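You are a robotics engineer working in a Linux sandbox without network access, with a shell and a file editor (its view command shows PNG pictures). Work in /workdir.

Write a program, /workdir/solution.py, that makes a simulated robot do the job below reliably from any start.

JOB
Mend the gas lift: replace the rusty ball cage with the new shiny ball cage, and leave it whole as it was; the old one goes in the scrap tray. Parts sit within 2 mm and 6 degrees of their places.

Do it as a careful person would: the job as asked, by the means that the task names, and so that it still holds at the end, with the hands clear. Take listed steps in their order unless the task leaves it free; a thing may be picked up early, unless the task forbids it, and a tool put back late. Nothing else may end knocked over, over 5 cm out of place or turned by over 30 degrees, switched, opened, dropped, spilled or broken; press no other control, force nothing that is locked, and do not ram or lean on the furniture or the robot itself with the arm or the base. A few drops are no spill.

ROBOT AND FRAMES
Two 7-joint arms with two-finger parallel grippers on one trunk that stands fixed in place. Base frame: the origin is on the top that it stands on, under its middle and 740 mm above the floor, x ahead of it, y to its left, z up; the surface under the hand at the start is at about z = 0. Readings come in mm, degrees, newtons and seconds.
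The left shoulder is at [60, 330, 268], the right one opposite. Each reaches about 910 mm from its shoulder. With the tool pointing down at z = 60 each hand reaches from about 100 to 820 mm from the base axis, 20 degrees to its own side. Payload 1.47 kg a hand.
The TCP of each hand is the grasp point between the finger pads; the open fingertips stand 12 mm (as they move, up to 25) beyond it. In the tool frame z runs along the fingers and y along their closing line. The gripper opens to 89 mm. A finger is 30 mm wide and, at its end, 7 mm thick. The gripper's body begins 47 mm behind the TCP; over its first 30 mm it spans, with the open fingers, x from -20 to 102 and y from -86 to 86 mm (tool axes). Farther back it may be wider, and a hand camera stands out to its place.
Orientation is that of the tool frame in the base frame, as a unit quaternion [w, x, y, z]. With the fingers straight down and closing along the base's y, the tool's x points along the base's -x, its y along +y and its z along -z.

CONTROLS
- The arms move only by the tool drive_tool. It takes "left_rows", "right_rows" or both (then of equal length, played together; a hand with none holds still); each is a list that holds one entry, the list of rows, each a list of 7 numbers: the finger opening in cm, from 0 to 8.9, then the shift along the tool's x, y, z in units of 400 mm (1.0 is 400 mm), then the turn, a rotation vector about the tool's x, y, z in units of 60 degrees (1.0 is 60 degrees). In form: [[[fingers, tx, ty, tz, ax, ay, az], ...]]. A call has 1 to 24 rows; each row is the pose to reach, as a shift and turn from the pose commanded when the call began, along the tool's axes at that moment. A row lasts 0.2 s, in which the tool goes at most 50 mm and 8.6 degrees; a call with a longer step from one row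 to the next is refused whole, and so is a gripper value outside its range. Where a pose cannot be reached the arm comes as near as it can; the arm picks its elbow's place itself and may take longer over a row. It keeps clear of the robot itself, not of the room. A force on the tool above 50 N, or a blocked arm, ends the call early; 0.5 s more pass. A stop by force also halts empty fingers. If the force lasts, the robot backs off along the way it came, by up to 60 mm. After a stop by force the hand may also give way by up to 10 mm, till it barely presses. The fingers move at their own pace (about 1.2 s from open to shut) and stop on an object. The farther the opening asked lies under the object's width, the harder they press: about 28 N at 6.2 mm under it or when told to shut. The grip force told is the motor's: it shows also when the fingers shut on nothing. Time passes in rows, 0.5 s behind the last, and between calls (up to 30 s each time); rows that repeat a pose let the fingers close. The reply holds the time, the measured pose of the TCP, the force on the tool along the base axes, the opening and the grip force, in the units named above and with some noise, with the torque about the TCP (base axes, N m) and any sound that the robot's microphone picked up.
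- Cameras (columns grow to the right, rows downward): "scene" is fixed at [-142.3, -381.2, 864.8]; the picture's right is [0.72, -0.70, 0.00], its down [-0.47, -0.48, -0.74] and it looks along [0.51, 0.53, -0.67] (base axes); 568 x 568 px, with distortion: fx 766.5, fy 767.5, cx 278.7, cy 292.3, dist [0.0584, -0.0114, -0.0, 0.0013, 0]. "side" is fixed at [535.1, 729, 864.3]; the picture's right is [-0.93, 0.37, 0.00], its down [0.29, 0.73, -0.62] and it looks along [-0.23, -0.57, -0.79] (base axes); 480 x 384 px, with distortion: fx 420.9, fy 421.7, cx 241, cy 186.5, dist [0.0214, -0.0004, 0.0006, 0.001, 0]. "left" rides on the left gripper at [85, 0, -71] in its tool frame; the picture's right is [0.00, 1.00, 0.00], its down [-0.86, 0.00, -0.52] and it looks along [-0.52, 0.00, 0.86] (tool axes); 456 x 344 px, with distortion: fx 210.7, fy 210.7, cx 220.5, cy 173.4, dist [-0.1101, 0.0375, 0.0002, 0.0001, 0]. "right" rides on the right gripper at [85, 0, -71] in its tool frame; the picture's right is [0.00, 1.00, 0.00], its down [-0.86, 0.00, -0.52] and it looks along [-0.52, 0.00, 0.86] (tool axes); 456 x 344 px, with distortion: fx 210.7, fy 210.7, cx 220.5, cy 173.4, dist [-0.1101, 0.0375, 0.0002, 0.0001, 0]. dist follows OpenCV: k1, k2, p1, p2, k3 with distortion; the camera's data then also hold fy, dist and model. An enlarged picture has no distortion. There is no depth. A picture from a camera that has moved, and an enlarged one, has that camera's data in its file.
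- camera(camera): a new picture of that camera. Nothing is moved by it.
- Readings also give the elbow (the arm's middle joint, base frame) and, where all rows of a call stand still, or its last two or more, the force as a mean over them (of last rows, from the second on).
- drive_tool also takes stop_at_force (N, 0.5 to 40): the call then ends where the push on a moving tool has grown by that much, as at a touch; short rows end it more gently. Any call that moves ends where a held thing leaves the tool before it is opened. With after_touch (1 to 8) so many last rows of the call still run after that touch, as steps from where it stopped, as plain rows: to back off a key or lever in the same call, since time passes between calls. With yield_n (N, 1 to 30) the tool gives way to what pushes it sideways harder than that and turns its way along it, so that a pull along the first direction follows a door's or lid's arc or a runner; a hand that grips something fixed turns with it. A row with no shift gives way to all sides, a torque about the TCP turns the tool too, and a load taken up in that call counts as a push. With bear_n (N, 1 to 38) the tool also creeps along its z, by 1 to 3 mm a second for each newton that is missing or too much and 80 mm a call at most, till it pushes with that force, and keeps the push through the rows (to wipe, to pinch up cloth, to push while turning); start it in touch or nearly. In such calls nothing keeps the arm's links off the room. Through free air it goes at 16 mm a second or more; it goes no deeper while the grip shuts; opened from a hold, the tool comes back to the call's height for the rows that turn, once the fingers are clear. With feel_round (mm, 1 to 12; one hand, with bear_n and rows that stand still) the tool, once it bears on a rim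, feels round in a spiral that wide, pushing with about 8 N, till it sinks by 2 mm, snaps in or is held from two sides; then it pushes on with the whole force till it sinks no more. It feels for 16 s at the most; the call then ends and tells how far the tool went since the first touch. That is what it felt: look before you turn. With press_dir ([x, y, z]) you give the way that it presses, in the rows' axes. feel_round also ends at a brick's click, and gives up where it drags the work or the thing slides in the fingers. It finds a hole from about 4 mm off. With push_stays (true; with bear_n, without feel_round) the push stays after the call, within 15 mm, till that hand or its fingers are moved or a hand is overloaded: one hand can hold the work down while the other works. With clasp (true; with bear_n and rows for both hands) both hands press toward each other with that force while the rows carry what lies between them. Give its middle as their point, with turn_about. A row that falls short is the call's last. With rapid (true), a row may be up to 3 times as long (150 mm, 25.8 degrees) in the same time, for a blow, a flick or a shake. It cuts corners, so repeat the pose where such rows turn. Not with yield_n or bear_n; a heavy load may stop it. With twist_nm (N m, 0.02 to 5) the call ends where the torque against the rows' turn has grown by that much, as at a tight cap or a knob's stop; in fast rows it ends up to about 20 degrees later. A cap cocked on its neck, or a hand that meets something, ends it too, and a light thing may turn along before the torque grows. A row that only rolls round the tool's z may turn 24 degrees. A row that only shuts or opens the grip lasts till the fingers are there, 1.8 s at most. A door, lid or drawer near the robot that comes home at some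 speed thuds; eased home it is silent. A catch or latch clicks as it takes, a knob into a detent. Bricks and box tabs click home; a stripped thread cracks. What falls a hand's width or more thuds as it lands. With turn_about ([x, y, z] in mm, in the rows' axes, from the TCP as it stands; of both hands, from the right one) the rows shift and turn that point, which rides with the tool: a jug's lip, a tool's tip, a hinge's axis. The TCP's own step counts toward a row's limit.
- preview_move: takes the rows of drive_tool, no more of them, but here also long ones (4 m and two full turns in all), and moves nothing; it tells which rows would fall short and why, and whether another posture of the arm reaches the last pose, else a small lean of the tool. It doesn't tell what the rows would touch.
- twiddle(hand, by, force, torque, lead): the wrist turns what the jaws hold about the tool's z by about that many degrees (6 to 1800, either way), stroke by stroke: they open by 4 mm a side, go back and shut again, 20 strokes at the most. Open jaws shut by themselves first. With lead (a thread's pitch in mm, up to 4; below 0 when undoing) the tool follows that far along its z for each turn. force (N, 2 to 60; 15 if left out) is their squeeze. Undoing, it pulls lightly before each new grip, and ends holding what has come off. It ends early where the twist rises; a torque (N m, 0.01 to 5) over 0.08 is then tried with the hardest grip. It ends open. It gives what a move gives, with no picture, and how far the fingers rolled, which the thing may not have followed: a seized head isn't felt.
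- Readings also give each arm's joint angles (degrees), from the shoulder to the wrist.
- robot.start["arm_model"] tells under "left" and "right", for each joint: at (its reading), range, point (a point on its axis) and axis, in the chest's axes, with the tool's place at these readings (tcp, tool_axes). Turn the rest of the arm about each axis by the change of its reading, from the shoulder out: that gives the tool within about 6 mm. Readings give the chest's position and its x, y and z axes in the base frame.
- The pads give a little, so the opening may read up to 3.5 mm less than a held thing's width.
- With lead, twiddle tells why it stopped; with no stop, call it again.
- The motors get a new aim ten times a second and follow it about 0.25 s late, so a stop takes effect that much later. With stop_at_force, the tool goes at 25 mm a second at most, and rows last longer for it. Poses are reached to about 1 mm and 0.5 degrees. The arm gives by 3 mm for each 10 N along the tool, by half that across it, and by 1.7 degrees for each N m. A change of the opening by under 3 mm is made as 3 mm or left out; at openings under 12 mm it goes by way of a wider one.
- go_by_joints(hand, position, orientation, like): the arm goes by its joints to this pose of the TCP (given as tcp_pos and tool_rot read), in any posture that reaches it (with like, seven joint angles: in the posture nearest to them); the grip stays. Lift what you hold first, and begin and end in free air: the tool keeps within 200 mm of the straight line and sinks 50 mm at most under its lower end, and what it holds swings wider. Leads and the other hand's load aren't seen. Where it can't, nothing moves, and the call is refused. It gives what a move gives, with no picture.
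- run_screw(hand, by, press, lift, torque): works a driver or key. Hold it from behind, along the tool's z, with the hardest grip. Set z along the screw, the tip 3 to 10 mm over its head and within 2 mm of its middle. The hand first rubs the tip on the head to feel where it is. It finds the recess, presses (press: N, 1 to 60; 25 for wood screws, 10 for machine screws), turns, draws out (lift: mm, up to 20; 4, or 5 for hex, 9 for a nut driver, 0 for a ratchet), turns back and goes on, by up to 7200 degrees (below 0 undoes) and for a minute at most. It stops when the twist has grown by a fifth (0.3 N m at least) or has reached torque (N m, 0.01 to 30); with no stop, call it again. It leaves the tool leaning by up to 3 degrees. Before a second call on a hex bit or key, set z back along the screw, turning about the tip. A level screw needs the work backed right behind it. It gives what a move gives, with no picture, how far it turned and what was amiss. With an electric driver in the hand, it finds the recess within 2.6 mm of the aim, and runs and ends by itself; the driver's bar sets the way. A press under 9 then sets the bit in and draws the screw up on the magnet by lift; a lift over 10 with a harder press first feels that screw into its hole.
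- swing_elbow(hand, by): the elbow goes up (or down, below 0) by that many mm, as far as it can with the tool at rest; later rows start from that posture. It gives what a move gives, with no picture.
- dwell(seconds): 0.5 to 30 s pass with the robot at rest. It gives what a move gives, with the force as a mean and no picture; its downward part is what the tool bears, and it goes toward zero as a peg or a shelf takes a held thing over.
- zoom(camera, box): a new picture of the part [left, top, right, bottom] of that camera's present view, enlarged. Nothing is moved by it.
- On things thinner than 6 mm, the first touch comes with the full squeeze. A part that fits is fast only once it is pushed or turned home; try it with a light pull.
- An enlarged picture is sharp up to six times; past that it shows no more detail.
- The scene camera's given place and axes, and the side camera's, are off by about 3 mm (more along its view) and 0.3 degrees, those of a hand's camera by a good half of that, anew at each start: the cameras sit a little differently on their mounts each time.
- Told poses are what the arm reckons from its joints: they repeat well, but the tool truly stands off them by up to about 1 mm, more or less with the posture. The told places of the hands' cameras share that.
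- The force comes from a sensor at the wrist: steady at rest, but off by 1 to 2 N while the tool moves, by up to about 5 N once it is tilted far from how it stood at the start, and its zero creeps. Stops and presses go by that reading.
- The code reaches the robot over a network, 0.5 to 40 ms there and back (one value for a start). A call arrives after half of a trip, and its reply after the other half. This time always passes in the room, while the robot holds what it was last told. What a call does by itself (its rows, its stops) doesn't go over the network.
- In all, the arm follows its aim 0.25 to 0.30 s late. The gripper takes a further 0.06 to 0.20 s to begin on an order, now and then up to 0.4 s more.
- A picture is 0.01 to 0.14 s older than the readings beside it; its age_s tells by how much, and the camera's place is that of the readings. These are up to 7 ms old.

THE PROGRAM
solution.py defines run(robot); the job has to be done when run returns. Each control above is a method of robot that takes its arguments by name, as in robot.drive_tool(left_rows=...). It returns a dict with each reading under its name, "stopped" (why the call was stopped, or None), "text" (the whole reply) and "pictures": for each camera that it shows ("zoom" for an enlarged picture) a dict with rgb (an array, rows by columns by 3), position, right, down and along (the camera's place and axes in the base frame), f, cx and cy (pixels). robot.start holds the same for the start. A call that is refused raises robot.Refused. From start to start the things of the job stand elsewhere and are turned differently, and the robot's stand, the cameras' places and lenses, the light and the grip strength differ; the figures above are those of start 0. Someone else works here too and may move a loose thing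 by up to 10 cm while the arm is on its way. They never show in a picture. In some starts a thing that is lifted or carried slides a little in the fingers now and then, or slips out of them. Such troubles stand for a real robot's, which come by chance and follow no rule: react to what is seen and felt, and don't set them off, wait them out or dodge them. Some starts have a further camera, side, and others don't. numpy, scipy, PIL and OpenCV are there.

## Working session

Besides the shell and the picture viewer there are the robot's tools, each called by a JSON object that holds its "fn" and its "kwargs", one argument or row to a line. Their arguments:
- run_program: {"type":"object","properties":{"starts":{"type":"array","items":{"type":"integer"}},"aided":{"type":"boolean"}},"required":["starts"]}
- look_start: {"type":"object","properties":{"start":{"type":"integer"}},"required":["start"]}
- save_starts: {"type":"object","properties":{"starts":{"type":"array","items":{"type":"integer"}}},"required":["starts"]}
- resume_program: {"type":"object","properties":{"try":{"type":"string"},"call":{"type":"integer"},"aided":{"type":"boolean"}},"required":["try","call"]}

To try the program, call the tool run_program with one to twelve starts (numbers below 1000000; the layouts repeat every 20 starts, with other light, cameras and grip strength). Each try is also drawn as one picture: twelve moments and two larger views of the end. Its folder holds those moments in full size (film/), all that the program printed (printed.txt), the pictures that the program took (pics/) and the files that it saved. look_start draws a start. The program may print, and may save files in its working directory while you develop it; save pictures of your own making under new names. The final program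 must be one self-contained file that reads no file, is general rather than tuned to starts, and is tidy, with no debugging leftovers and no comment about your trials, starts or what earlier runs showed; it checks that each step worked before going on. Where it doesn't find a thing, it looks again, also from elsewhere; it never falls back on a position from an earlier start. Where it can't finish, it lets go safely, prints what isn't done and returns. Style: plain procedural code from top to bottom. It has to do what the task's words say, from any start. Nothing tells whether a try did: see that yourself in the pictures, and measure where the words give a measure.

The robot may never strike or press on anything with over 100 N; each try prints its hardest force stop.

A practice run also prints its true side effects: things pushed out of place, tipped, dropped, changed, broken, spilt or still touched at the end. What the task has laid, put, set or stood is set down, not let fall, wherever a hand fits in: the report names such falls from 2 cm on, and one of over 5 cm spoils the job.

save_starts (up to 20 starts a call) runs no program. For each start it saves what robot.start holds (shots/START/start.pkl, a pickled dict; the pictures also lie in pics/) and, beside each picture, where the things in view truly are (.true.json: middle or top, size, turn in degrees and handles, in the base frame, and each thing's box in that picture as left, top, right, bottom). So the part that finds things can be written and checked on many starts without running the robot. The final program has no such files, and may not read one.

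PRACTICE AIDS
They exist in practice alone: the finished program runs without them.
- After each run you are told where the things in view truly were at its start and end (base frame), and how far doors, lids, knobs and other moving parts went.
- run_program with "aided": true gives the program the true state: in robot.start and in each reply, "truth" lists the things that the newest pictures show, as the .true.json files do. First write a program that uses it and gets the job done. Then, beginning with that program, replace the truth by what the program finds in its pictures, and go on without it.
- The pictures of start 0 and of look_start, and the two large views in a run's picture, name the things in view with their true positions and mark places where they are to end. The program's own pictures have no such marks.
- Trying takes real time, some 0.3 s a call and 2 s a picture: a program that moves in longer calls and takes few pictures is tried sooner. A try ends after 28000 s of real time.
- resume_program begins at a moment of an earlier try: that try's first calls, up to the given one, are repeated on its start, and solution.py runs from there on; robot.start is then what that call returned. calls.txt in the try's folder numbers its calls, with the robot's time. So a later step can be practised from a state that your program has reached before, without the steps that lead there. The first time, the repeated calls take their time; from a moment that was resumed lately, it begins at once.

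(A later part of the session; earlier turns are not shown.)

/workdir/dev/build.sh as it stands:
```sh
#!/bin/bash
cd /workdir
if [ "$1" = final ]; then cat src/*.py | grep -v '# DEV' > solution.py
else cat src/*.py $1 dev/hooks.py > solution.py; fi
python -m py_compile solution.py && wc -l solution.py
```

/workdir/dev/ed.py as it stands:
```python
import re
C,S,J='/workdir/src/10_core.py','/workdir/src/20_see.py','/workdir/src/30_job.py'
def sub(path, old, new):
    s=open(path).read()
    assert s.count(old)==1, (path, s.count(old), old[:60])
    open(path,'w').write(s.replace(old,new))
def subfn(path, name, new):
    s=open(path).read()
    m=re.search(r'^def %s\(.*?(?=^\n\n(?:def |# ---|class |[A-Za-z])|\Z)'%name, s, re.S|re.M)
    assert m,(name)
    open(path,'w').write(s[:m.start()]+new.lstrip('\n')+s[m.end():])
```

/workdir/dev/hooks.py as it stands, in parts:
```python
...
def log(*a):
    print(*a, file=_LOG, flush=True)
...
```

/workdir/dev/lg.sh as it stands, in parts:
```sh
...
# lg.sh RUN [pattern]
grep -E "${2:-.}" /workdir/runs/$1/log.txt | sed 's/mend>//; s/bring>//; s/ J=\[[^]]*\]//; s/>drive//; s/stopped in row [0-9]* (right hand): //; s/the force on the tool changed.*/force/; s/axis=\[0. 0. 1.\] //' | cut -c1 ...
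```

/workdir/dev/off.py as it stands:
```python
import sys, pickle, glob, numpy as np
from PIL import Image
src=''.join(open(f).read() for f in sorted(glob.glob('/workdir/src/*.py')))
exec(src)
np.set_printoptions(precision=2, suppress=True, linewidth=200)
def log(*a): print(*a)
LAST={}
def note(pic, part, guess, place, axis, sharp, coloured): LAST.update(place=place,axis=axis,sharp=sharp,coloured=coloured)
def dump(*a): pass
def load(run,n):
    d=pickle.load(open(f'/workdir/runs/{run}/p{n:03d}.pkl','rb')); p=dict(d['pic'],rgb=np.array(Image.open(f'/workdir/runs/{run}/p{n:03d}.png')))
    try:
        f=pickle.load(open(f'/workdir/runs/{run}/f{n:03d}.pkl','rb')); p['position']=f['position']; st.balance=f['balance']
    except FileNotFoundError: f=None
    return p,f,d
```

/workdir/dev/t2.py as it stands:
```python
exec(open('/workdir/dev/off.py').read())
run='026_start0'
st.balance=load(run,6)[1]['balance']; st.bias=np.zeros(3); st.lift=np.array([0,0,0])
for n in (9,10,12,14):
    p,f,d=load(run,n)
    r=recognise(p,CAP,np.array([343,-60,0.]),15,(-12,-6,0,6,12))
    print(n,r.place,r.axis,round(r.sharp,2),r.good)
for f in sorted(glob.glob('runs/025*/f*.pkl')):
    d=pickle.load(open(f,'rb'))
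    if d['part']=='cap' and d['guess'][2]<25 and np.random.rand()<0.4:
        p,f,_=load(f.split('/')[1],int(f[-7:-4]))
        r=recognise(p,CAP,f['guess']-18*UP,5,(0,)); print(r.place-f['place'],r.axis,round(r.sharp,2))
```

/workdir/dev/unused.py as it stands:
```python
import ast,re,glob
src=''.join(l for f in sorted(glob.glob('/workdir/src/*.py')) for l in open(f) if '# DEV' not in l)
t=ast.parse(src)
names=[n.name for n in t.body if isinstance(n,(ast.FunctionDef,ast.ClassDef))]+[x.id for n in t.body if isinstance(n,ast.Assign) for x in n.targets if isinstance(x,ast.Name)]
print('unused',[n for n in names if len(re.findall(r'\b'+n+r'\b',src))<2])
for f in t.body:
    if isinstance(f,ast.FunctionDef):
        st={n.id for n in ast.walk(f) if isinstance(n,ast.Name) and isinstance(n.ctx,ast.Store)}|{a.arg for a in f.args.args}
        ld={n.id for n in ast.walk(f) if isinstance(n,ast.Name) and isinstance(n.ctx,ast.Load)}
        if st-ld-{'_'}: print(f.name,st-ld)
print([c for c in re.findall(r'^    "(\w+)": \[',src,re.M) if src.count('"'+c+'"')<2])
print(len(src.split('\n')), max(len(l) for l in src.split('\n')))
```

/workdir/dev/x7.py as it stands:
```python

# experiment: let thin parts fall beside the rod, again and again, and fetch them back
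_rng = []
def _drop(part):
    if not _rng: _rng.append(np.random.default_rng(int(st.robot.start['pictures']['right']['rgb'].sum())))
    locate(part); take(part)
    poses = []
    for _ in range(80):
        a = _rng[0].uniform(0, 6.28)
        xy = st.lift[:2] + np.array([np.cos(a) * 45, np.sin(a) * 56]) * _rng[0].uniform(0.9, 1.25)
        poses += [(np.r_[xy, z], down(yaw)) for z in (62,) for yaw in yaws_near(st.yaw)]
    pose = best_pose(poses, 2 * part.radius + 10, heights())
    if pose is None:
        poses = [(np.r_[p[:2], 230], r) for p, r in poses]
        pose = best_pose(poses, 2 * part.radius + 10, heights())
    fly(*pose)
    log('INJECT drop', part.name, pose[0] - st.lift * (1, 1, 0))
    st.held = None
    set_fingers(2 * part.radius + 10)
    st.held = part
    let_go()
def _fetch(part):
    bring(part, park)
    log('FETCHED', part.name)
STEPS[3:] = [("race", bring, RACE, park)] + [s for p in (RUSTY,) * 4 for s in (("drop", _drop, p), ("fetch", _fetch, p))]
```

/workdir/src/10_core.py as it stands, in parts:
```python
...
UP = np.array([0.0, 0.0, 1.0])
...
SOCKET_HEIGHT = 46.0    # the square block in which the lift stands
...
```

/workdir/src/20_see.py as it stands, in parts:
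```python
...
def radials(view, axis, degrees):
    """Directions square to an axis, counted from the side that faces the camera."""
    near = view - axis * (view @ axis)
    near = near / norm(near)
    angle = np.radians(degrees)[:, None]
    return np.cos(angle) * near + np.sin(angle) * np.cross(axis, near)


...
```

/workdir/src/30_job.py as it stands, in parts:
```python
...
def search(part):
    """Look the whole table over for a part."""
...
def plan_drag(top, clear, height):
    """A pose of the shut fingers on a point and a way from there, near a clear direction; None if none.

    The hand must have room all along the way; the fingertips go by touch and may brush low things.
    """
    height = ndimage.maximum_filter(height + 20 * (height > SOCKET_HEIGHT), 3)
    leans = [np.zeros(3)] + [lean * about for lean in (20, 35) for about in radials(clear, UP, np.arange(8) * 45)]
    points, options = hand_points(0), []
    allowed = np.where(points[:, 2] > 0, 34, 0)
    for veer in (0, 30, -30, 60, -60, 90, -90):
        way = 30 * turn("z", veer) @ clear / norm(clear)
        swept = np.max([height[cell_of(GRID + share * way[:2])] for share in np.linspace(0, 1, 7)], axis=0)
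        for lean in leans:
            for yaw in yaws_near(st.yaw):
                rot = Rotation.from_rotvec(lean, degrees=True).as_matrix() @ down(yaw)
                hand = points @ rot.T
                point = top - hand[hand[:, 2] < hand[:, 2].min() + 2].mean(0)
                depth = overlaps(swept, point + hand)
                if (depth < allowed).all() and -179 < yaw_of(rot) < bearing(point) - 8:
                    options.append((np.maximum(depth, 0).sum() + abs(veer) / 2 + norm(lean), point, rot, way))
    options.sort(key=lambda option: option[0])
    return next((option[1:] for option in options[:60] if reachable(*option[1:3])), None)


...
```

```bash
cd /workdir; grep -v "^Image.fromarray" /tmp/t.py > /tmp/t2.py; python /tmp/t2.py | sed -n '/048_start191/,/044_start187/p'
```

```text
048_start191 [512.72  69.78  11.82] [-0.61 -0.05  0.79]
   FAILED
[ 0.  0.  0.  0.  0.  0.  0.  0.  0.  0.  2.  1. 10. 14. 34. 34. 34. 34.
 36. 39. 44. 48. 52. 56. 60. 64.] [492.  70.]
[514.2145     69.9025     19.0321129] [([15.0, 8.0, 24.5], [529.0, 88.0, 30.0], 13), ([-15.0, 0.0, 24.5], [520.0, 59.0, 23.0], 11), ([-5.0, -0.0, 24.5], [521.0, 69.0, 24.0], 10), ([5.0, 8.0, 24.5], [528.0, 78.0, 29.0], 10), ([5.0, 0.0, 24.5], [522.0, 79.0, 24.0], 10), ([15.0, 0.0, 24.5], [523.0, 89.0, 25.0], 9), ([0.0, -64.0, -240.0], [318.0, 82.0, 204.0], 9)]
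044_start187 [372.47  -2.74  12.89] [0. 0. 1.]
```

```bash
cd /workdir; python - <<'E'
import sys; sys.path.insert(0,'/workdir/dev')
from ed import *
sub(J,"height + 20 * (height > SOCKET_HEIGHT), 3)","height + 15 * (height > SOCKET_HEIGHT), 3)")
sub(J,"""    leans = [np.zeros(3)] + [lean * about for lean in (20, 35) for about in radials(clear, UP, np.arange(8) * 45)]
""","""    leans = [np.zeros(3), *(lean * about for lean in (20, 38) for about in radials(clear, UP, np.arange(0, 360, 30)))]
""")
E
time python /tmp/t2.py | grep -E "pose|FAIL"; python dev/unused.py; dev/build.sh dev/x7.py
```

```text
   pose [349. -82.  67.] [-81.  17.  10.] [-4. 30.  0.]
   FAILED
   pose [375. -24.  84.] [-32.  16.  35.] [-28. -10.   0.]
   pose [502.  72.  81.] [-48.  12.  36.] [-30.   1.   0.]
   pose [373. -13.  76.] [-43. -16.  35.] [ -2. -30.   0.]
   pose [314. 162.  74.] [-57.  13. -36.] [-22.  21.   0.]
unused []
[]
1227 118
1322 solution.py
real	0m2.860s
user	0m3.545s
sys	0m0.125s
```

{"fn": "run_program", "kwargs": {
  "starts": [191,187,185,198,196],
  "aided": true
}}

```text
start 191: the program ran to its end; ended at 315 s after 281 calls; force stops 0; side effects: gl cage old was dropped, not set down; picture: runs/050_start191/film.png
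truly, at the start (base frame, mm): shiny ball cage middle [255.0, -30.0, 25.0], turned -90.0 degrees; lift tube middle [325.0, 100.0, 107.0], turned -90.0 degrees; end washer middle [325.0, 100.0, 171.0], turned -90.0 degrees; retaining cap middle [325.0, 100.0, 183.0], turned -90.0 degrees; scrap tray top [300.0, -143.0, 4.0], turned -94.0 degrees; leaflet middle [610.0, 30.0, 133.0], turned -93.0 degrees; scrap tray middle [300.0, -143.0, 13.0], turned -94.0 degrees
truly, at the end (base frame, mm): rubber buffer middle [325.0, 100.0, 145.0], turned -89.0 degrees; bearing race middle [325.0, 100.0, 156.0], turned -89.0 degrees; shiny ball cage middle [255.0, -30.0, 25.0], turned -90.0 degrees; bearing race middle [402.0, 18.0, 19.0], turned -97.0 degrees; lift tube middle [267.0, 211.0, 63.0], turned -90.0 degrees; end washer middle [267.0, 211.0, 127.0], turned -90.0 degrees; retaining cap middle [400.0, 20.0, 9.0], turned -95.0 degrees; rusty ball cage middle [386.0, 59.0, 12.0], turned -102.0 degrees; scrap tray top [300.0, -143.0, 4.0], turned -94.0 degrees
Once more: the rusty cage did not come free.
Once more: the rusty cage lay in a tight place.
Once more: the rusty cage lay in a tight place.
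Stopped: the rusty cage was not found within reach. Not done: fetch, drop, fetch, drop, fetch, drop, fetch.

start 187: the program ran to its end; ended at 525 s after 469 calls; force stops 0; side effects: none; picture: runs/050_start187/film.png
truly, at the start (base frame, mm): shiny ball cage middle [305.0, -80.0, 25.0], turned -90.0 degrees; lift tube middle [375.0, 50.0, 107.0], turned -90.0 degrees; end washer middle [375.0, 50.0, 171.0], turned -90.0 degrees; retaining cap middle [375.0, 50.0, 183.0], turned -90.0 degrees; scrap tray top [426.0, -129.0, 4.0], turned -122.0 degrees; leaflet middle [665.0, 134.0, 133.0], turned -91.0 degrees
truly, at the end (base frame, mm): 
Once more: the rusty cage lay in a tight place.
Once more: the rusty cage lay in a tight place.
Once more: the rusty cage lay in a tight place.
Once more: the rusty cage slipped out of the fingers.
Once more: the rusty cage lay in a tight place.
Once more: the rusty cage lay in a tight place.
Done.

start 185: the program ran to its end; ended at 164 s after 159 calls; force stops 0; side effects: gl cage old was dropped, not set down; picture: runs/050_start185/film.png
truly, at the start (base frame, mm): shiny ball cage middle [305.0, -130.0, 25.0], turned -90.0 degrees; lift tube middle [375.0, 0.0, 107.0], turned -90.0 degrees; end washer middle [375.0, 0.0, 171.0], turned -90.0 degrees; retaining cap middle [375.0, 0.0, 183.0], turned -90.0 degrees; scrap tray top [481.0, -171.0, 4.0], turned -94.0 degrees; leaflet middle [556.0, 127.0, 133.0], turned -93.0 degrees
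truly, at the end (base frame, mm): rubber buffer middle [375.0, 0.0, 145.0], turned -90.0 degrees; bearing race middle [375.0, 0.0, 156.0], turned -90.0 degrees; shiny ball cage middle [305.0, -130.0, 25.0], turned -90.0 degrees; bearing race middle [267.0, 1.0, 19.0], turned -90.0 degrees; lift tube middle [327.0, 110.0, 63.0], turned -89.0 degrees; end washer middle [327.0, 110.0, 127.0], turned -89.0 degrees; retaining cap middle [268.0, 1.0, 9.0], turned -89.0 degrees; rusty ball cage middle [433.0, 27.0, 3.0], turned -142.0 degrees; scrap tray top [481.0, -171.0, 4.0], turned -94.0 degrees; leaflet middle [556.0, 127.0, 133.0], turned -93.0 degrees; scrap tray middle [481.0, -171.0, 13.0], turned -94.0 degrees
Once more: the rusty cage did not come free.
Stopped: the hand cannot get at the rusty cage. Not done: fetch, drop, fetch, drop, fetch, drop, fetch.

start 198: the program ran to its end; ended at 260 s after 240 calls; force stops 0; side effects: gl cage old was dropped, not set down; picture: runs/050_start198/film.png
truly, at the start (base frame, mm): shiny ball cage middle [255.0, -80.0, 25.0], turned -90.0 degrees; lift tube middle [325.0, 50.0, 107.0], turned -90.0 degrees; end washer middle [325.0, 50.0, 171.0], turned -90.0 degrees; retaining cap middle [325.0, 50.0, 183.0], turned -90.0 degrees; scrap tray top [426.0, -216.0, 4.0], turned -117.0 degrees; leaflet middle [481.0, 162.0, 133.0], turned -89.0 degrees
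truly, at the end (base frame, mm): rubber buffer middle [325.0, 50.0, 145.0], turned -84.0 degrees; bearing race middle [325.0, 50.0, 156.0], turned -84.0 degrees; shiny ball cage middle [255.0, -80.0, 25.0], turned -90.0 degrees; bearing race middle [280.0, 141.0, 19.0], turned -89.0 degrees; lift tube middle [171.0, 49.0, 63.0], turned -89.0 degrees; end washer middle [171.0, 49.0, 127.0], turned -89.0 degrees; retaining cap middle [280.0, 140.0, 9.0], turned -90.0 degrees; rusty ball cage middle [363.0, 73.0, 11.0], turned -143.0 degrees; scrap tray top [426.0, -216.0, 4.0], turned -117.0 degrees; leaflet middle [481.0, 162.0, 133.0], turned -89.0 degrees; scrap tray middle [426.0, -216.0, 13.0], turned -117.0 degrees
Once more: the rusty cage slipped out of the fingers.
Once more: the rusty cage did not come free.
Once more: the rusty cage lay in a tight place.
Stopped: the hand cannot get at the rusty cage. Not done: fetch, drop, fetch, drop, fetch.

start 196: the program ran to its end; ended at 245 s after 249 calls; force stops 0; side effects: gl cage old was dropped, not set down; picture: runs/050_start196/film.png
truly, at the start (base frame, mm): shiny ball cage middle [255.0, 20.0, 25.0], turned -90.0 degrees; lift tube middle [325.0, 150.0, 107.0], turned -90.0 degrees; end washer middle [325.0, 150.0, 171.0], turned -90.0 degrees; retaining cap middle [325.0, 150.0, 183.0], turned -90.0 degrees; scrap tray top [307.0, -127.0, 4.0], turned -119.0 degrees; scrap tray middle [307.0, -127.0, 13.0], turned -119.0 degrees
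truly, at the end (base frame, mm): rubber buffer middle [325.0, 150.0, 145.0], turned -90.0 degrees; bearing race middle [325.0, 150.0, 156.0], turned -90.0 degrees; shiny ball cage middle [255.0, 20.0, 25.0], turned -90.0 degrees; bearing race middle [413.0, 200.0, 19.0], turned -90.0 degrees; lift tube middle [402.0, 50.0, 63.0], turned -90.0 degrees; end washer middle [402.0, 50.0, 127.0], turned -90.0 degrees; retaining cap middle [413.0, 200.0, 9.0], turned -89.0 degrees; rusty ball cage middle [366.0, 157.0, 11.0], turned 101.0 degrees; scrap tray top [307.0, -127.0, 4.0], turned -119.0 degrees; leaflet middle [589.0, 111.0, 133.0], turned -101.0 degrees; scrap tray middle [307.0, -127.0, 13.0], turned -119.0 degrees
Stopped: the hand cannot get at the rusty cage. Not done: fetch, drop, fetch, drop, fetch.
```

```bash
cd /workdir; for s in 191 187 185 198 196; do echo == $s; grep -E "DRAG|INJECT|AGAIN|FAILED|FETCHED" runs/050_start$s/log.txt | grep -v "tight place" | cut -c1-150; done
```

```text
== 191
AGAIN the rusty cage did not come free
INJECT drop rusty cage [ 44.35 -28.84 230.  ]
   DRAG rusty cage [373.04  73.21  12.43] [0. 0. 1.] from [382.07  67.25  40.22] to [408.7  53.1  25.8] z [-0.51 -0.34 -0.79]
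   DRAG rusty cage [380.27  69.22   8.54] [ 0.49 -0.01  0.87] from [380.92  66.33  42.81] to [410.6  55.1  35.2] z [-0.09  0.61 -0.79]
FAILED the rusty cage was not found within reach
== 187
INJECT drop rusty cage [ -4.05 -50.77 230.  ]
   DRAG rusty cage [ 340.29 -106.17    9.7 ] [0.62 0.09 0.78] from [ 338.78 -106.38   41.47] to [ 323.3 -131.    30.3] z [ 0.  0. -1.]
   DRAG rusty cage [ 335.6  -118.68    3.72] [0. 0. 1.] from [ 330.01 -116.8    31.84] to [ 304.2 -131.7   33.9] z [-0.34  0.   -0.94]
   DRAG rusty cage [ 313.72 -130.41    3.95] [0. 0. 1.] from [ 313.72 -130.41   28.45] to [ 296.6 -154.9   30.4] z [ 0.  0. -1.]
FETCHED rusty cage
INJECT drop rusty cage [ 45.76  -9.75 230.  ]
AGAIN the rusty cage slipped out of the fingers
FETCHED rusty cage
INJECT drop rusty cage [-11.86 -64.6  230.  ]
   DRAG rusty cage [ 330.25 -117.28    4.04] [0. 0. 1.] from [ 324.08 -124.42   32.33] to [ 309.4 -149.5   31.9] z [-0.34  0.   -0.94]
FETCHED rusty cage
INJECT drop rusty cage [ 33.74  37.06 230.  ]
   DRAG rusty cage [437.11  64.75   4.54] [0. 0. 1.] from [438.37  63.58  30.26] to [467.3  71.3  30.9] z [-0.33 -0.07 -0.94]
FETCHED rusty cage
== 185
AGAIN the rusty cage did not come free
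INJECT drop rusty cage [ 47.61  37.22 230.  ]
FAILED the hand cannot get at the rusty cage
== 198
AGAIN the rusty cage slipped out of the fingers
AGAIN the rusty cage did not come free
INJECT drop rusty cage [ 24.03 -40.61 230.  ]
   DRAG rusty cage [324.66 -27.4    4.14] [0. 0. 1.] from [330.31 -30.21  32.16] to [318.7 -56.4  33.5] z [ 0.34  0.03 -0.94]
FETCHED rusty cage
INJECT drop rusty cage [ 38.35  24.26 230.  ]
FAILED the hand cannot get at the rusty cage
== 196
INJECT drop rusty cage [-48.66  33.82 230.  ]
FETCHED rusty cage
INJECT drop rusty cage [ 44.2  -18.09 230.  ]
FAILED the hand cannot get at the rusty cage
```

```bash
cd /workdir; python - <<'E'
import sys; sys.path.insert(0,'/workdir/dev')
from ed import *
sub(J,"""    leans = [np.zeros(3), *(lean * about for lean in (20, 38) for about in radials(clear, UP, np.arange(0, 360, 30)))]
""","""    around = radials(clear, UP, np.arange(0, 360, 30))
    leans = [np.zeros(3), *20 * around, *38 * around]
""")
E
python dev/unused.py; dev/build.sh; cp -r src dev/src_v6
```

```text
unused []
[]
1228 115
1298 solution.py
```

{"fn": "run_program", "kwargs": {
  "starts": [200,201,202,203,204,205,206,207,208,209,210,211]
}}

```text
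start 200: the program ran to its end; ended at 358 s after 322 calls; force stops 0; side effects: none; picture: runs/051_start200/film.png
truly, at the start (base frame, mm): shiny ball cage middle [305.0, 20.0, 25.0], turned -90.0 degrees; lift tube middle [375.0, 150.0, 107.0], turned -90.0 degrees; end washer middle [375.0, 150.0, 171.0], turned -90.0 degrees; retaining cap middle [375.0, 150.0, 183.0], turned -90.0 degrees; scrap tray top [425.0, -164.0, 4.0], turned -92.0 degrees; scrap tray middle [425.0, -164.0, 13.0], turned -92.0 degrees
truly, at the end (base frame, mm): shiny ball cage middle [375.0, 150.0, 160.0], turned -89.0 degrees; lift tube middle [375.0, 150.0, 107.0], turned -90.0 degrees; end washer middle [375.0, 150.0, 171.0], turned -90.0 degrees; retaining cap middle [375.0, 150.0, 183.0], turned -89.0 degrees; rusty ball cage middle [429.0, -168.0, 7.0], turned -82.0 degrees; scrap tray top [425.0, -164.0, 4.0], turned -92.0 degrees; scrap tray middle [425.0, -164.0, 13.0], turned -92.0 degrees
Once more: the rusty cage did not come free.
Once more: the rusty cage did not come free.
Once more: the rusty cage slipped out of the fingers.
Done.

start 201: the program ran to its end; ended at 359 s after 326 calls; force stops 0; side effects: none; picture: runs/051_start201/film.png
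truly, at the start (base frame, mm): shiny ball cage middle [305.0, -30.0, 25.0], turned -90.0 degrees; lift tube middle [375.0, 100.0, 107.0], turned -90.0 degrees; end washer middle [375.0, 100.0, 171.0], turned -90.0 degrees; retaining cap middle [375.0, 100.0, 183.0], turned -90.0 degrees; scrap tray top [238.0, -118.0, 4.0], turned 93.0 degrees; leaflet middle [570.0, 86.0, 133.0], turned -75.0 degrees; scrap tray middle [238.0, -118.0, 13.0], turned 93.0 degrees
truly, at the end (base frame, mm): shiny ball cage middle [375.0, 100.0, 160.0], turned -30.0 degrees; lift tube middle [374.0, 100.0, 107.0], turned -90.0 degrees; end washer middle [375.0, 100.0, 171.0], turned -90.0 degrees; retaining cap middle [375.0, 100.0, 183.0], turned -166.0 degrees; rusty ball cage middle [241.0, -117.0, 7.0], turned -90.0 degrees; scrap tray top [238.0, -118.0, 4.0], turned 93.0 degrees; scrap tray middle [238.0, -118.0, 13.0], turned 93.0 degrees; leaflet middle [570.0, 86.0, 133.0], turned -75.0 degrees
Once more: the cap slipped out of the fingers.
Once more: the cap has to be stood up first.
Done.

start 202: the program ran to its end; ended at 305 s after 281 calls; force stops 0; side effects: none; picture: runs/051_start202/film.png
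truly, at the start (base frame, mm): shiny ball cage middle [205.0, -80.0, 25.0], turned -90.0 degrees; lift tube middle [275.0, 50.0, 107.0], turned -90.0 degrees; end washer middle [275.0, 50.0, 171.0], turned -90.0 degrees; retaining cap middle [275.0, 50.0, 183.0], turned -90.0 degrees; scrap tray top [247.0, -244.0, 4.0], turned -66.0 degrees; leaflet middle [536.0, 104.0, 133.0], turned -83.0 degrees; scrap tray middle [247.0, -244.0, 13.0], turned -66.0 degrees
truly, at the end (base frame, mm): shiny ball cage middle [275.0, 50.0, 160.0], turned -82.0 degrees; lift tube middle [275.0, 50.0, 107.0], turned -89.0 degrees; end washer middle [275.0, 50.0, 171.0], turned -89.0 degrees; retaining cap middle [275.0, 50.0, 183.0], turned -89.0 degrees; rusty ball cage middle [248.0, -248.0, 7.0], turned -86.0 degrees; scrap tray top [247.0, -244.0, 4.0], turned -66.0 degrees; scrap tray middle [247.0, -244.0, 13.0], turned -66.0 degrees; leaflet middle [536.0, 104.0, 133.0], turned -83.0 degrees; pen pot middle [595.0, 540.0, 49.0], turned -90.0 degrees
Once more: the rusty cage did not come free.
Done.

start 203: the program ran to its end; ended at 422 s after 373 calls; force stops 0; side effects: none; picture: runs/051_start203/film.png
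truly, at the start (base frame, mm): shiny ball cage middle [305.0, -130.0, 25.0], turned -90.0 degrees; lift tube middle [375.0, 0.0, 107.0], turned -90.0 degrees; end washer middle [375.0, 0.0, 171.0], turned -90.0 degrees; retaining cap middle [375.0, 0.0, 183.0], turned -90.0 degrees; scrap tray top [345.0, -252.0, 4.0], turned -85.0 degrees; leaflet middle [627.0, 5.0, 133.0], turned -75.0 degrees; scrap tray middle [345.0, -252.0, 13.0], turned -85.0 degrees
truly, at the end (base frame, mm): shiny ball cage middle [375.0, 0.0, 160.0], turned -81.0 degrees; lift tube middle [375.0, 0.0, 107.0], turned -86.0 degrees; end washer middle [375.0, 0.0, 171.0], turned -89.0 degrees; retaining cap middle [375.0, 0.0, 183.0], turned -89.0 degrees; rusty ball cage middle [345.0, -257.0, 7.0], turned -88.0 degrees; scrap tray top [345.0, -252.0, 4.0], turned -85.0 degrees; scrap tray middle [345.0, -252.0, 13.0], turned -85.0 degrees; leaflet middle [627.0, 5.0, 133.0], turned -75.0 degrees
Once more: the rusty cage did not come free.
Once more: the washer had shifted on the tube.
Done.

start 204: the program ran to its end; ended at 425 s after 379 calls; force stops 0; side effects: none; picture: runs/051_start204/film.png
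truly, at the start (base frame, mm): shiny ball cage middle [305.0, -180.0, 25.0], turned -90.0 degrees; lift tube middle [375.0, -50.0, 107.0], turned -90.0 degrees; end washer middle [375.0, -50.0, 171.0], turned -90.0 degrees; retaining cap middle [375.0, -50.0, 183.0], turned -90.0 degrees; scrap tray top [265.0, -317.0, 4.0], turned -75.0 degrees; leaflet middle [568.0, 60.0, 133.0], turned -87.0 degrees; scrap tray middle [265.0, -317.0, 13.0], turned -75.0 degrees
truly, at the end (base frame, mm): shiny ball cage middle [375.0, -50.0, 160.0], turned -87.0 degrees; lift tube middle [375.0, -49.0, 107.0], turned -90.0 degrees; end washer middle [375.0, -50.0, 171.0], turned -99.0 degrees; retaining cap middle [375.0, -50.0, 183.0], turned -89.0 degrees; rusty ball cage middle [265.0, -322.0, 7.0], turned -86.0 degrees; scrap tray top [265.0, -317.0, 4.0], turned -75.0 degrees; leaflet middle [568.0, 60.0, 133.0], turned -87.0 degrees; scrap tray middle [265.0, -317.0, 13.0], turned -75.0 degrees
Once more: the rusty cage did not come free.
Once more: the rusty cage did not come free.
Once more: the washer had shifted on the tube.
Done.

start 205: the program ran to its end; ended at 338 s after 316 calls; force stops 0; side effects: none; picture: runs/051_start205/film.png
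truly, at the start (base frame, mm): shiny ball cage middle [305.0, -130.0, 25.0], turned -90.0 degrees; lift tube middle [375.0, 0.0, 107.0], turned -90.0 degrees; end washer middle [375.0, 0.0, 171.0], turned -90.0 degrees; retaining cap middle [375.0, 0.0, 183.0], turned -90.0 degrees; scrap tray top [481.0, -171.0, 4.0], turned -94.0 degrees; leaflet middle [556.0, 127.0, 133.0], turned -93.0 degrees
truly, at the end (base frame, mm): shiny ball cage middle [375.0, 0.0, 160.0], turned -89.0 degrees; lift tube middle [375.0, 0.0, 107.0], turned -86.0 degrees; end washer middle [375.0, 0.0, 171.0], turned -87.0 degrees; retaining cap middle [375.0, 0.0, 183.0], turned -89.0 degrees; rusty ball cage middle [484.0, -171.0, 7.0], turned -82.0 degrees; scrap tray top [481.0, -171.0, 4.0], turned -94.0 degrees; scrap tray middle [481.0, -171.0, 13.0], turned -94.0 degrees; leaflet middle [556.0, 127.0, 133.0], turned -93.0 degrees
Once more: the rusty cage did not come free.
Once more: the rusty cage did not come free.
Once more: the rusty cage did not come free.
Done.

start 206: the program ran to its end; ended at 292 s after 267 calls; force stops 0; side effects: none; picture: runs/051_start206/film.png
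truly, at the start (base frame, mm): shiny ball cage middle [305.0, -130.0, 25.0], turned -90.0 degrees; lift tube middle [375.0, 0.0, 107.0], turned -90.0 degrees; end washer middle [375.0, 0.0, 171.0], turned -90.0 degrees; retaining cap middle [375.0, 0.0, 183.0], turned -90.0 degrees; scrap tray top [416.0, -157.0, 4.0], turned 28.0 degrees; scrap tray middle [416.0, -157.0, 13.0], turned 28.0 degrees; leaflet middle [644.0, 44.0, 133.0], turned -85.0 degrees
truly, at the end (base frame, mm): shiny ball cage middle [375.0, 0.0, 160.0], turned -89.0 degrees; lift tube middle [375.0, 1.0, 107.0], turned -89.0 degrees; end washer middle [375.0, 1.0, 171.0], turned -89.0 degrees; retaining cap middle [375.0, 0.0, 183.0], turned -89.0 degrees; rusty ball cage middle [418.0, -161.0, 7.0], turned -81.0 degrees; scrap tray top [416.0, -157.0, 4.0], turned 28.0 degrees; scrap tray middle [416.0, -157.0, 13.0], turned 28.0 degrees
Done.

start 207: the program ran to its end; ended at 418 s after 362 calls; force stops 1, the hardest at 50 N; side effects: none; picture: runs/051_start207/film.png
truly, at the start (base frame, mm): shiny ball cage middle [305.0, -80.0, 25.0], turned -90.0 degrees; lift tube middle [375.0, 50.0, 107.0], turned -90.0 degrees; end washer middle [375.0, 50.0, 171.0], turned -90.0 degrees; retaining cap middle [375.0, 50.0, 183.0], turned -90.0 degrees; scrap tray top [426.0, -129.0, 4.0], turned -122.0 degrees; scrap tray middle [426.0, -129.0, 13.0], turned -122.0 degrees
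truly, at the end (base frame, mm): rubber buffer middle [375.0, 50.0, 145.0], turned -90.0 degrees; bearing race middle [375.0, 50.0, 156.0], turned -88.0 degrees; shiny ball cage middle [375.0, 50.0, 160.0], turned -88.0 degrees; bearing race middle [375.0, 50.0, 165.0], turned -83.0 degrees; lift tube middle [322.0, 223.0, 25.0], turned -1.0 degrees; end washer middle [321.0, 284.0, 22.0], turned -93.0 degrees; retaining cap middle [460.0, 100.0, 9.0], turned -90.0 degrees; rusty ball cage middle [428.0, -132.0, 7.0], turned -87.0 degrees; scrap tray top [426.0, -129.0, 4.0], turned -122.0 degrees
Once more: the upper race slipped out of the fingers.
Once more: the rusty cage did not come free.
Once more: the fingers missed the end washer.
Once more: the fingers missed the end washer.
Stopped: the end washer was not found within reach. Not done: seating the tube, seating the end washer, seating the cap, the last look.

start 208: the program ran to its end; ended at 294 s after 261 calls; force stops 0; side effects: none; picture: runs/051_start208/film.png
truly, at the start (base frame, mm): shiny ball cage middle [305.0, -130.0, 25.0], turned -90.0 degrees; lift tube middle [375.0, 0.0, 107.0], turned -90.0 degrees; end washer middle [375.0, 0.0, 171.0], turned -90.0 degrees; retaining cap middle [375.0, 0.0, 183.0], turned -90.0 degrees; scrap tray top [390.0, -247.0, 4.0], turned -52.0 degrees; leaflet middle [627.0, 104.0, 133.0], turned -80.0 degrees
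truly, at the end (base frame, mm): shiny ball cage middle [375.0, 0.0, 160.0], turned -81.0 degrees; lift tube middle [374.0, 0.0, 107.0], turned -89.0 degrees; end washer middle [375.0, 0.0, 171.0], turned -89.0 degrees; retaining cap middle [375.0, 0.0, 183.0], turned -89.0 degrees; rusty ball cage middle [389.0, -251.0, 7.0], turned -90.0 degrees; scrap tray top [390.0, -247.0, 4.0], turned -52.0 degrees; scrap tray middle [390.0, -247.0, 13.0], turned -52.0 degrees
Done.

start 209: the program ran to its end; ended at 285 s after 262 calls; force stops 0; side effects: none; picture: runs/051_start209/film.png
truly, at the start (base frame, mm): shiny ball cage middle [305.0, -130.0, 25.0], turned -90.0 degrees; lift tube middle [375.0, 0.0, 107.0], turned -90.0 degrees; end washer middle [375.0, 0.0, 171.0], turned -90.0 degrees; retaining cap middle [375.0, 0.0, 183.0], turned -90.0 degrees; scrap tray top [180.0, -41.0, 4.0], turned -23.0 degrees; leaflet middle [566.0, 82.0, 133.0], turned -95.0 degrees
truly, at the end (base frame, mm): shiny ball cage middle [375.0, 0.0, 160.0], turned -89.0 degrees; lift tube middle [375.0, 0.0, 107.0], turned -90.0 degrees; end washer middle [375.0, 0.0, 171.0], turned -88.0 degrees; retaining cap middle [375.0, 0.0, 183.0], turned -89.0 degrees; rusty ball cage middle [183.0, -43.0, 7.0], turned -90.0 degrees; scrap tray top [180.0, -41.0, 4.0], turned -23.0 degrees; scrap tray middle [180.0, -41.0, 13.0], turned -23.0 degrees; leaflet middle [566.0, 82.0, 133.0], turned -95.0 degrees
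Done.

start 210: the program ran to its end; ended at 319 s after 292 calls; force stops 0; side effects: none; picture: runs/051_start210/film.png
truly, at the start (base frame, mm): shiny ball cage middle [205.0, 70.0, 25.0], turned -90.0 degrees; lift tube middle [275.0, 200.0, 107.0], turned -90.0 degrees; end washer middle [275.0, 200.0, 171.0], turned -90.0 degrees; retaining cap middle [275.0, 200.0, 183.0], turned -90.0 degrees; scrap tray top [175.0, -66.0, 4.0], turned -118.0 degrees
truly, at the end (base frame, mm): shiny ball cage middle [275.0, 200.0, 160.0], turned -95.0 degrees; lift tube middle [275.0, 200.0, 107.0], turned -90.0 degrees; end washer middle [275.0, 200.0, 171.0], turned -90.0 degrees; retaining cap middle [275.0, 200.0, 183.0], turned -89.0 degrees; rusty ball cage middle [179.0, -69.0, 7.0], turned -85.0 degrees; scrap tray top [175.0, -66.0, 4.0], turned -118.0 degrees; scrap tray middle [175.0, -66.0, 13.0], turned -118.0 degrees
Once more: the rusty cage did not come free.
Once more: the rusty cage did not come free.
Done.

start 211: the program ran to its end; ended at 317 s after 300 calls; force stops 0; side effects: none; picture: runs/051_start211/film.png
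truly, at the start (base frame, mm): shiny ball cage middle [255.0, -30.0, 25.0], turned -90.0 degrees; lift tube middle [325.0, 100.0, 107.0], turned -90.0 degrees; end washer middle [325.0, 100.0, 171.0], turned -90.0 degrees; retaining cap middle [325.0, 100.0, 183.0], turned -90.0 degrees; scrap tray top [300.0, -143.0, 4.0], turned -94.0 degrees; scrap tray middle [300.0, -143.0, 13.0], turned -94.0 degrees; leaflet middle [610.0, 30.0, 133.0], turned -93.0 degrees
truly, at the end (base frame, mm): shiny ball cage middle [325.0, 100.0, 160.0], turned -87.0 degrees; lift tube middle [325.0, 100.0, 107.0], turned -90.0 degrees; end washer middle [325.0, 100.0, 171.0], turned -89.0 degrees; retaining cap middle [325.0, 100.0, 183.0], turned -89.0 degrees; rusty ball cage middle [303.0, -144.0, 7.0], turned -22.0 degrees; scrap tray top [300.0, -143.0, 4.0], turned -94.0 degrees; scrap tray middle [300.0, -143.0, 13.0], turned -94.0 degrees; leaflet middle [610.0, 30.0, 133.0], turned -93.0 degrees
Once more: the rusty cage slipped out of the fingers.
Once more: the rusty cage slipped out of the fingers.
Done.
```

```bash
cd /workdir; n=$(grep -n "stops so far" runs/051_start207/log.txt | head -1 | cut -d: -f1); sed -n "$((n-24)),$((n+14))p" runs/051_start207/log.txt | cut -c1-235 | sed -E 's/attempt>//; s/bring>//; s/ >> stops so far.*//'; grep -n -E "AGAIN|heard" runs/051_start207/log.txt | cut -c1-100
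```

```text
#252 [278.4] mount>thread>start_tube>park>set_down>let_go>set_fingers>drive r p=[281.3, 140.7, 129.8] ypr=[-7.6  0.1 -0.1] F=[-0.1, 0.2, 0.0] g=58.8/0.1 J=[ 34  19  33 113 -13  52 -98]
#253 [279.7] mount>thread>start_tube>park>set_down>let_go>move_z>drive r p=[281.1, 140.4, 170.0] ypr=[-7.6  0.1 -0.1] F=[-0.1, 0.4, -0.1] g=58.8/0.0 J=[  33   15   34  111  -10   57 -100]
#255 [280.7] mount>thread>start_tube>locate>inspect>hover>fly>drive r p=[279.8, 139.5, 187.0] ypr=[-7.6  0.1 -0.1] F=[-0.2, 0.2, -0.1] g=58.8/0.0 J=[  33   14   35  110   -9   60 -101]
#256   pic p048 mount>thread>start_tube>locate>inspect>hover
   FIT p048 tube guess=[280.   140.   127.04] got=[280.62 140.1  126.97] axis=[0. 0. 1.] sharp=0.98 col=0.96
#258 [282.0] mount>thread>start_tube>attempt>bring>locate>inspect>hover>fly>drive r p=[280.3, 140.4, 189.9] ypr=[-7.6  0.1 -0.1] F=[-0.2, 0.4, -0.2] g=39.5/0.1 J=[  33   14   35  109   -9   60 -101]
#259   pic p049 mount>thread>start_tube>attempt>bring>locate>inspect>hover
   FIT p049 end washer guess=[280.62 140.1  129.97] got=[280.02 140.31 131.26] axis=[0. 0. 1.] sharp=1.00 col=1.00
#261 [283.1] mount>thread>start_tube>attempt>bring>take>grip>set_fingers>drive r p=[280.3, 140.4, 189.9] ypr=[-7.6  0.1 -0.1] F=[-0.2, 0.3, -0.2] g=39.5/0.0 J=[  33   14   35  109   -9   60 -101]
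#262 [284.0] mount>thread>start_tube>attempt>bring>take>grip>fly>drive r p=[280.1, 139.8, 182.7] ypr=[-7.6  0.1 -0.1] F=[-0.3, 0.3, -0.2] g=39.5/0.0 J=[  33   14   35  110   -9   59 -101]
#263 [285.9] mount>thread>start_tube>attempt>bring>take>grip>lower>move_z>drive r p=[280.0, 140.2, 156.8] ypr=[-7.6  0.1 -0.1] F=[-0.3, 0.3, 0.0] g=39.5/0.1 J=[  33   16   34  112  -11   55 -100]
#264 [287.9] mount>thread>start_tube>attempt>bring>take>grip>lower>move_z>drive r p=[279.9, 140.1, 151.0] ypr=[-7.6  0.1 -0.1] F=[0.0, 0.4, 0.0] g=39.5/0.1 J=[ 33  17  34 112 -11  54 -99]
#265 [289.4] mount>thread>start_tube>attempt>bring>take>grip>set_fingers>drive r p=[280.2, 140.4, 152.6] ypr=[-7.6  0.   0. ] F=[-0.2, 0.8, 3.2] g=0.0/21.5 J=[ 33  17  34 112 -11  55 -99]
AGAIN the fingers missed the end washer
#266 [290.6] mount>thread>start_tube>attempt>let_go>set_fingers>drive r p=[280.6, 141.3, 153.2] ypr=[-7.6  0.   0.1] F=[-0.2, 0.3, 5.4] g=9.6/0.1 J=[ 33  17  34 112 -11  54 -99]
#267 [292.0] mount>thread>start_tube>attempt>let_go>move_z>drive r p=[279.6, 139.5, 190.8] ypr=[-7.6  0.   0. ] F=[-0.1, 0.4, -0.1] g=9.9/0.2 J=[  32   14   35  109   -9   60 -101]
#269 [293.6] mount>thread>start_tube>attempt>bring>locate>inspect>hover>fly>drive r p=[280.2, 140.7, 190.7] ypr=[-7.6  0.   0. ] F=[0.0, 0.2, 0.0] g=40.0/0.0 J=[  32   14   35  109   -9   60 -101]
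#270   pic p050 mount>thread>start_tube>attempt>bring>locate>inspect>hover
   FIT p050 end washer guess=[280.02 140.31 131.26] got=[279.46 142.22 131.35] axis=[0. 0. 1.] sharp=1.00 col=1.00
#272 [294.6] mount>thread>start_tube>attempt>bring>take>grip>set_fingers>drive r p=[280.2, 140.7, 190.6] ypr=[-7.6  0.   0. ] F=[-0.1, 0.4, 0.0] g=40.0/0.2 J=[  32   14   35  109   -9   60 -101]
#273 [295.6] mount>thread>start_tube>attempt>bring>take>grip>fly>drive r p=[280.1, 142.3, 183.5] ypr=[-7.6  0.   0. ] F=[-0.1, 0.5, 0.1] g=40.0/0.2 J=[  33   14   35  109  -10   59 -101]
#274 [297.5] mount>thread>start_tube>attempt>bring>take>grip>lower>move_z>drive r p=[279.2, 141.4, 157.3] ypr=[-7.6  0.   0. ] F=[-0.1, 0.5, 0.1] g=40.0/0.0 J=[ 33  16  34 112 -11  55 -99]
#275 [299.6] mount>thread>start_tube>attempt>bring>take>grip>lower>move_z>drive r p=[279.4, 141.6, 150.6] ypr=[-7.6  0.   0. ] F=[-0.1, 0.4, 0.0] g=40.0/0.1 J=[ 33  17  34 112 -12  54 -99]
#276 [300.5] mount>thread>start_tube>attempt>bring>take>grip>trim>drive r p=[279.6, 141.6, 151.5] ypr=[-7.6  0.   0. ] F=[-0.1, 0.5, 0.0] g=40.0/0.1 J=[ 33  17  34 112 -12  54 -99]
#277 [301.7] mount>thread>start_tube>attempt>bring>take>grip>set_fingers>drive r p=[281.2, 145.9, 160.0] ypr=[-7.6 -0.2  0.7] F=[-0.1, -0.8, -1.9] g=0.0/22.2 J=[ 33  17  34 111 -11  55 -99] STOP stopped in row 1 (right ha
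AGAIN the fingers missed the end washer
#278 [302.9] mount>thread>start_tube>attempt>let_go>set_fingers>drive r p=[281.3, 147.1, 161.2] ypr=[-7.6 -0.3  0.9] F=[-0.2, 0.5, 0.0] g=9.9/0.2 J=[ 33  16  35 111 -11  55 -99]
#279 [304.2] mount>thread>start_tube>attempt>let_go>move_z>drive r p=[282.0, 147.0, 201.6] ypr=[-7.6 -0.3  0.9] F=[-0.3, 0.4, -0.1] g=9.9/0.0 J=[  32   14   36  108   -9   61 -101]
#281 [305.1] mount>thread>start_tube>attempt>bring>locate>inspect>hover>fly>drive r p=[279.2, 142.8, 192.9] ypr=[-7.7 -0.1  0.5] F=[-0.2, 0.5, 0.0] g=40.0/0.1 J=[  32   14   36  109   -9   60 -101]
#282   pic p051 mount>thread>start_tube>attempt>bring>locate>inspect>hover
   FIT p051 end washer guess=[279.46 142.22 131.35] got=[279.47 137.22 129.03] axis=[0. 0. 1.] sharp=0.08 col=0.05
   FIT p051 end washer guess=[280.12 142.22 138.21] got=[286.56 144.68 136.49] axis=[-0.49  0.87  0.05] sharp=0.21 col=0.00
#284 [307.0] mount>thread>start_tube>attempt>bring>locate>inspect>hover>fly>drive r p=[279.4, 143.2, 222.7] ypr=[-7.7 -0.1  0.5] F=[-0.1, 0.3, 0.0] g=40.0/0.0 J=[  32   12   36  106   -8   64 -102]
#285   pic p052 mount>thread>start_tube>attempt>bring>locate>inspect>hover
   FIT p052 end washer guess=[279.46 142.22 131.35] got=[289.18 157.94 136.86] axis=[0. 0. 1.] sharp=0.23 col=0.06
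   FIT p052 end washer guess=[280.12 142.22 138.21] got=[293.44 156.75 140.72] axis=[ 0.45 -0.07  0.89] sharp=0.29 col=0.02
#287 [313.4] mount>thread>start_tube>attempt>bring>locate>inspect>hover>fly>drive r p=[279.6, 143.0, 222.7] ypr=[-142.6    0.2   -0.3] F=[-0.2, 0.4, 0.1] g=40.0/0.1 J=[ 43  11  24 106  -5  64  31]
#288   pic p053 mount>thread>start_tube>attempt>bring>locate>inspect>hover
   FIT p053 end washer guess=[279.46 142.22 131.35] got=[280.65 156.31 141.64] axis=[0. 0. 1.] sharp=0.02 col=0.00
46:#43 [43.1] attempt>bring>take>move_z>drive r p=[374.1, 46.7, 227.8] ypr=[-7.7  0.   0. ] F=[0.1, 
106:AGAIN the upper race slipped out of the fingers
159:AGAIN the rusty cage did not come free
327:AGAIN the fingers missed the end washer
339:AGAIN the fingers missed the end washer
```

```bash
cd /workdir; grep -E "CAL|PUT|washer off|hang tube" runs/051_start207/log.txt | cut -c1-150; grep -E "mount>thread>start_tube>(slide|move)" runs/051_start207/log.txt | cut -c1-200; for s in 200 201 202 203 204 205 206 208 209 210 211; do echo $s $(grep -h -E "CAL" runs/051_start$s/log.txt) $(grep -h -E "PUT (cap|tube)" runs/051_start$s/log.txt | head -2 | sed -E 's/.*\] \[[^ ]* *[^ ]+ +[^ ]+ +([0-9.]+) *\]/\1/' | tr -s ' ') $(grep -h "washer off" runs/051_start$s/log.txt | sed 's/washer off//; s/spin.*//'); done
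```

```text
   CAL [374.02  46.32 171.84] [0.   0.   0.09]
   PUT cap [460.   100.    20.04] [459.56  99.56  19.69]
   hang tube [ 0.41  0.04 -6.77] -> [-0.11 -0.36 -6.52] axis [ 0.01 -0.   -1.  ]
   hang tube [-0.11 -0.36 -6.52] -> [ 0.13 -0.13 -6.9 ] axis [ 0. -0. -1.]
   PUT tube [320.   160.   127.04] [318.74 159.62 126.45]
   PUT cap [459.56  99.56  19.69] [459.87  99.69  19.74]
   PUT upper race [459.87  99.69  22.24] [459.23  99.97  22.56]
   PUT rusty cage [ 429.64 -131.78   10.94] [ 427.54 -131.57   11.24]
   PUT lower race [374.46  49.57 159.34] [374.28  49.32 159.62]
   PUT shiny cage [374.46  49.57 164.24] [374.96  49.86 163.98]
   PUT upper race [374.46  49.57 167.84] [374.31  49.63 168.19]
   hang tube [ 0.8  -0.38 -6.98] -> [ 0.85 -0.32 -7.  ] axis [ 0. -0. -1.]
   hang tube [ 0.85 -0.32 -7.  ] -> [ 0.46 -0.53 -6.98] axis [ 0.01 -0.   -1.  ]
   washer off [0.54 0.33 0.  ] spin 0.06718804469239181
   washer off [-3.26  1.06  0.  ] spin 0.06718804469239181
   hang tube [ 0.46 -0.53 -6.98] -> [ 0.84 -0.29  2.65] axis [ 0. -0. -1.]
200 CAL [378.79 148.71 169.14] [0. 0. 0.97] 17.03 124.38 [0.03 0.28 0. ] [-0.44 0.67 0. ]
201 CAL [374.2 99.28 169.74] [0. 0. 0.89] 17.21 17.55 [0.58 0.18 0. ] [ 0.38 -0.13 0. ]
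202 CAL [274.52 49.69 169.64] [ 0. 0. -1.2] 17.61 124.85 [-0.29 -0.05 0. ] [ 0.7 -0.17 0. ]
203 CAL [372.6 -0.46 169.54] [0. 0. 3.04] 17.25 124.51 [-2.42 -2.22 0. ] [-8.25 1.14 0. ] [-4.32 0.69 0. ]
204 CAL [376.93 -51.47 169.34] [ 0. 0. -0.46] 17.03 124.27 [-3.37 6.53 0. ] [-3.82 0.75 0. ]
205 CAL [375.95 -1.04 169.64] [ 0. 0. -1.49] 17.6 124.75 [0.19 0.27 0. ] [-0.54 0.16 0. ]
206 CAL [373.75 -0.75 169.64] [ 0. 0. -0.63] 17.51 124.63 [0.43 0.64 0. ] [ 0.59 -0.02 0. ]
208 CAL [373.62 -1.89 169.24] [ 0. 0. -0.72] 16.99 124.03 [-0.08 0.13 0. ] [-0.25 0.23 0. ]
209 CAL [376.84 0.22 169.34] [0. 0. 1.62] 17.1 124.87 [0.04 0.05 0. ] [ 0.43 -0.07 0. ]
210 CAL [274.53 199.55 168.94] [ 0. 0. -0.37] 16.59 123.77 [-0.07 0.59 0. ] [0.12 0.44 0. ]
211 CAL [324.82 99.9 169.54] [ 0. 0. -0.35] 17.11 124.41 [0.87 0.32 0. ] [-0.06 0.46 0. ]
```

```bash
cd /workdir; python - <<'E'
import re,glob,numpy as np
D={}
for f in glob.glob('runs/0[2-5]*/log.txt'):
    m=re.search(r'CAL \[(.*?)\] \[(.*?)\]',open(f).read())
    if m:
        p=np.array(m.group(1).split(),float);D[f.split('start')[1][:-8]]=((p[0]+25)%50-25 if 0 else (p[0]-25+25)%50-25,(p[1]+25)%50-25,p[2])
a=np.array(list(D.values()));a[:,0]=(a[:,0]+25+25)%50-25
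print(len(a));print(np.percentile(a,(0,2,10,50,90,98,100),axis=0).round(2).T)
print(sorted([(round(v[1],1),round(v[2],1),k) for k,v in D.items() if abs(v[1])>2.3 or v[2]>170.3]))
E
```

```text
150
[[-2.4970e+01 -2.4920e+01 -2.4510e+01  2.1900e+01  2.4520e+01  2.4890e+01
   2.4960e+01]
 [-3.6800e+00 -2.3700e+00 -1.5800e+00 -1.0000e-02  1.5700e+00  2.2900e+00
   2.6200e+00]
 [ 1.6804e+02  1.6854e+02  1.6903e+02  1.6944e+02  1.6975e+02  1.7025e+02
   1.7184e+02]]
[(np.float64(-3.7), np.float64(171.8), '207'), (np.float64(-3.2), np.float64(170.1), '78'), (np.float64(-2.5), np.float64(169.2), '138'), (np.float64(-2.4), np.float64(170.1), '123'), (np.float64(2.3), np.float64(170.5), '131'), (np.float64(2.4), np.float64(171.5), '15'), (np.float64(2.5), np.float64(169.4), '150'), (np.float64(2.6), np.float64(169.2), '105')]
```

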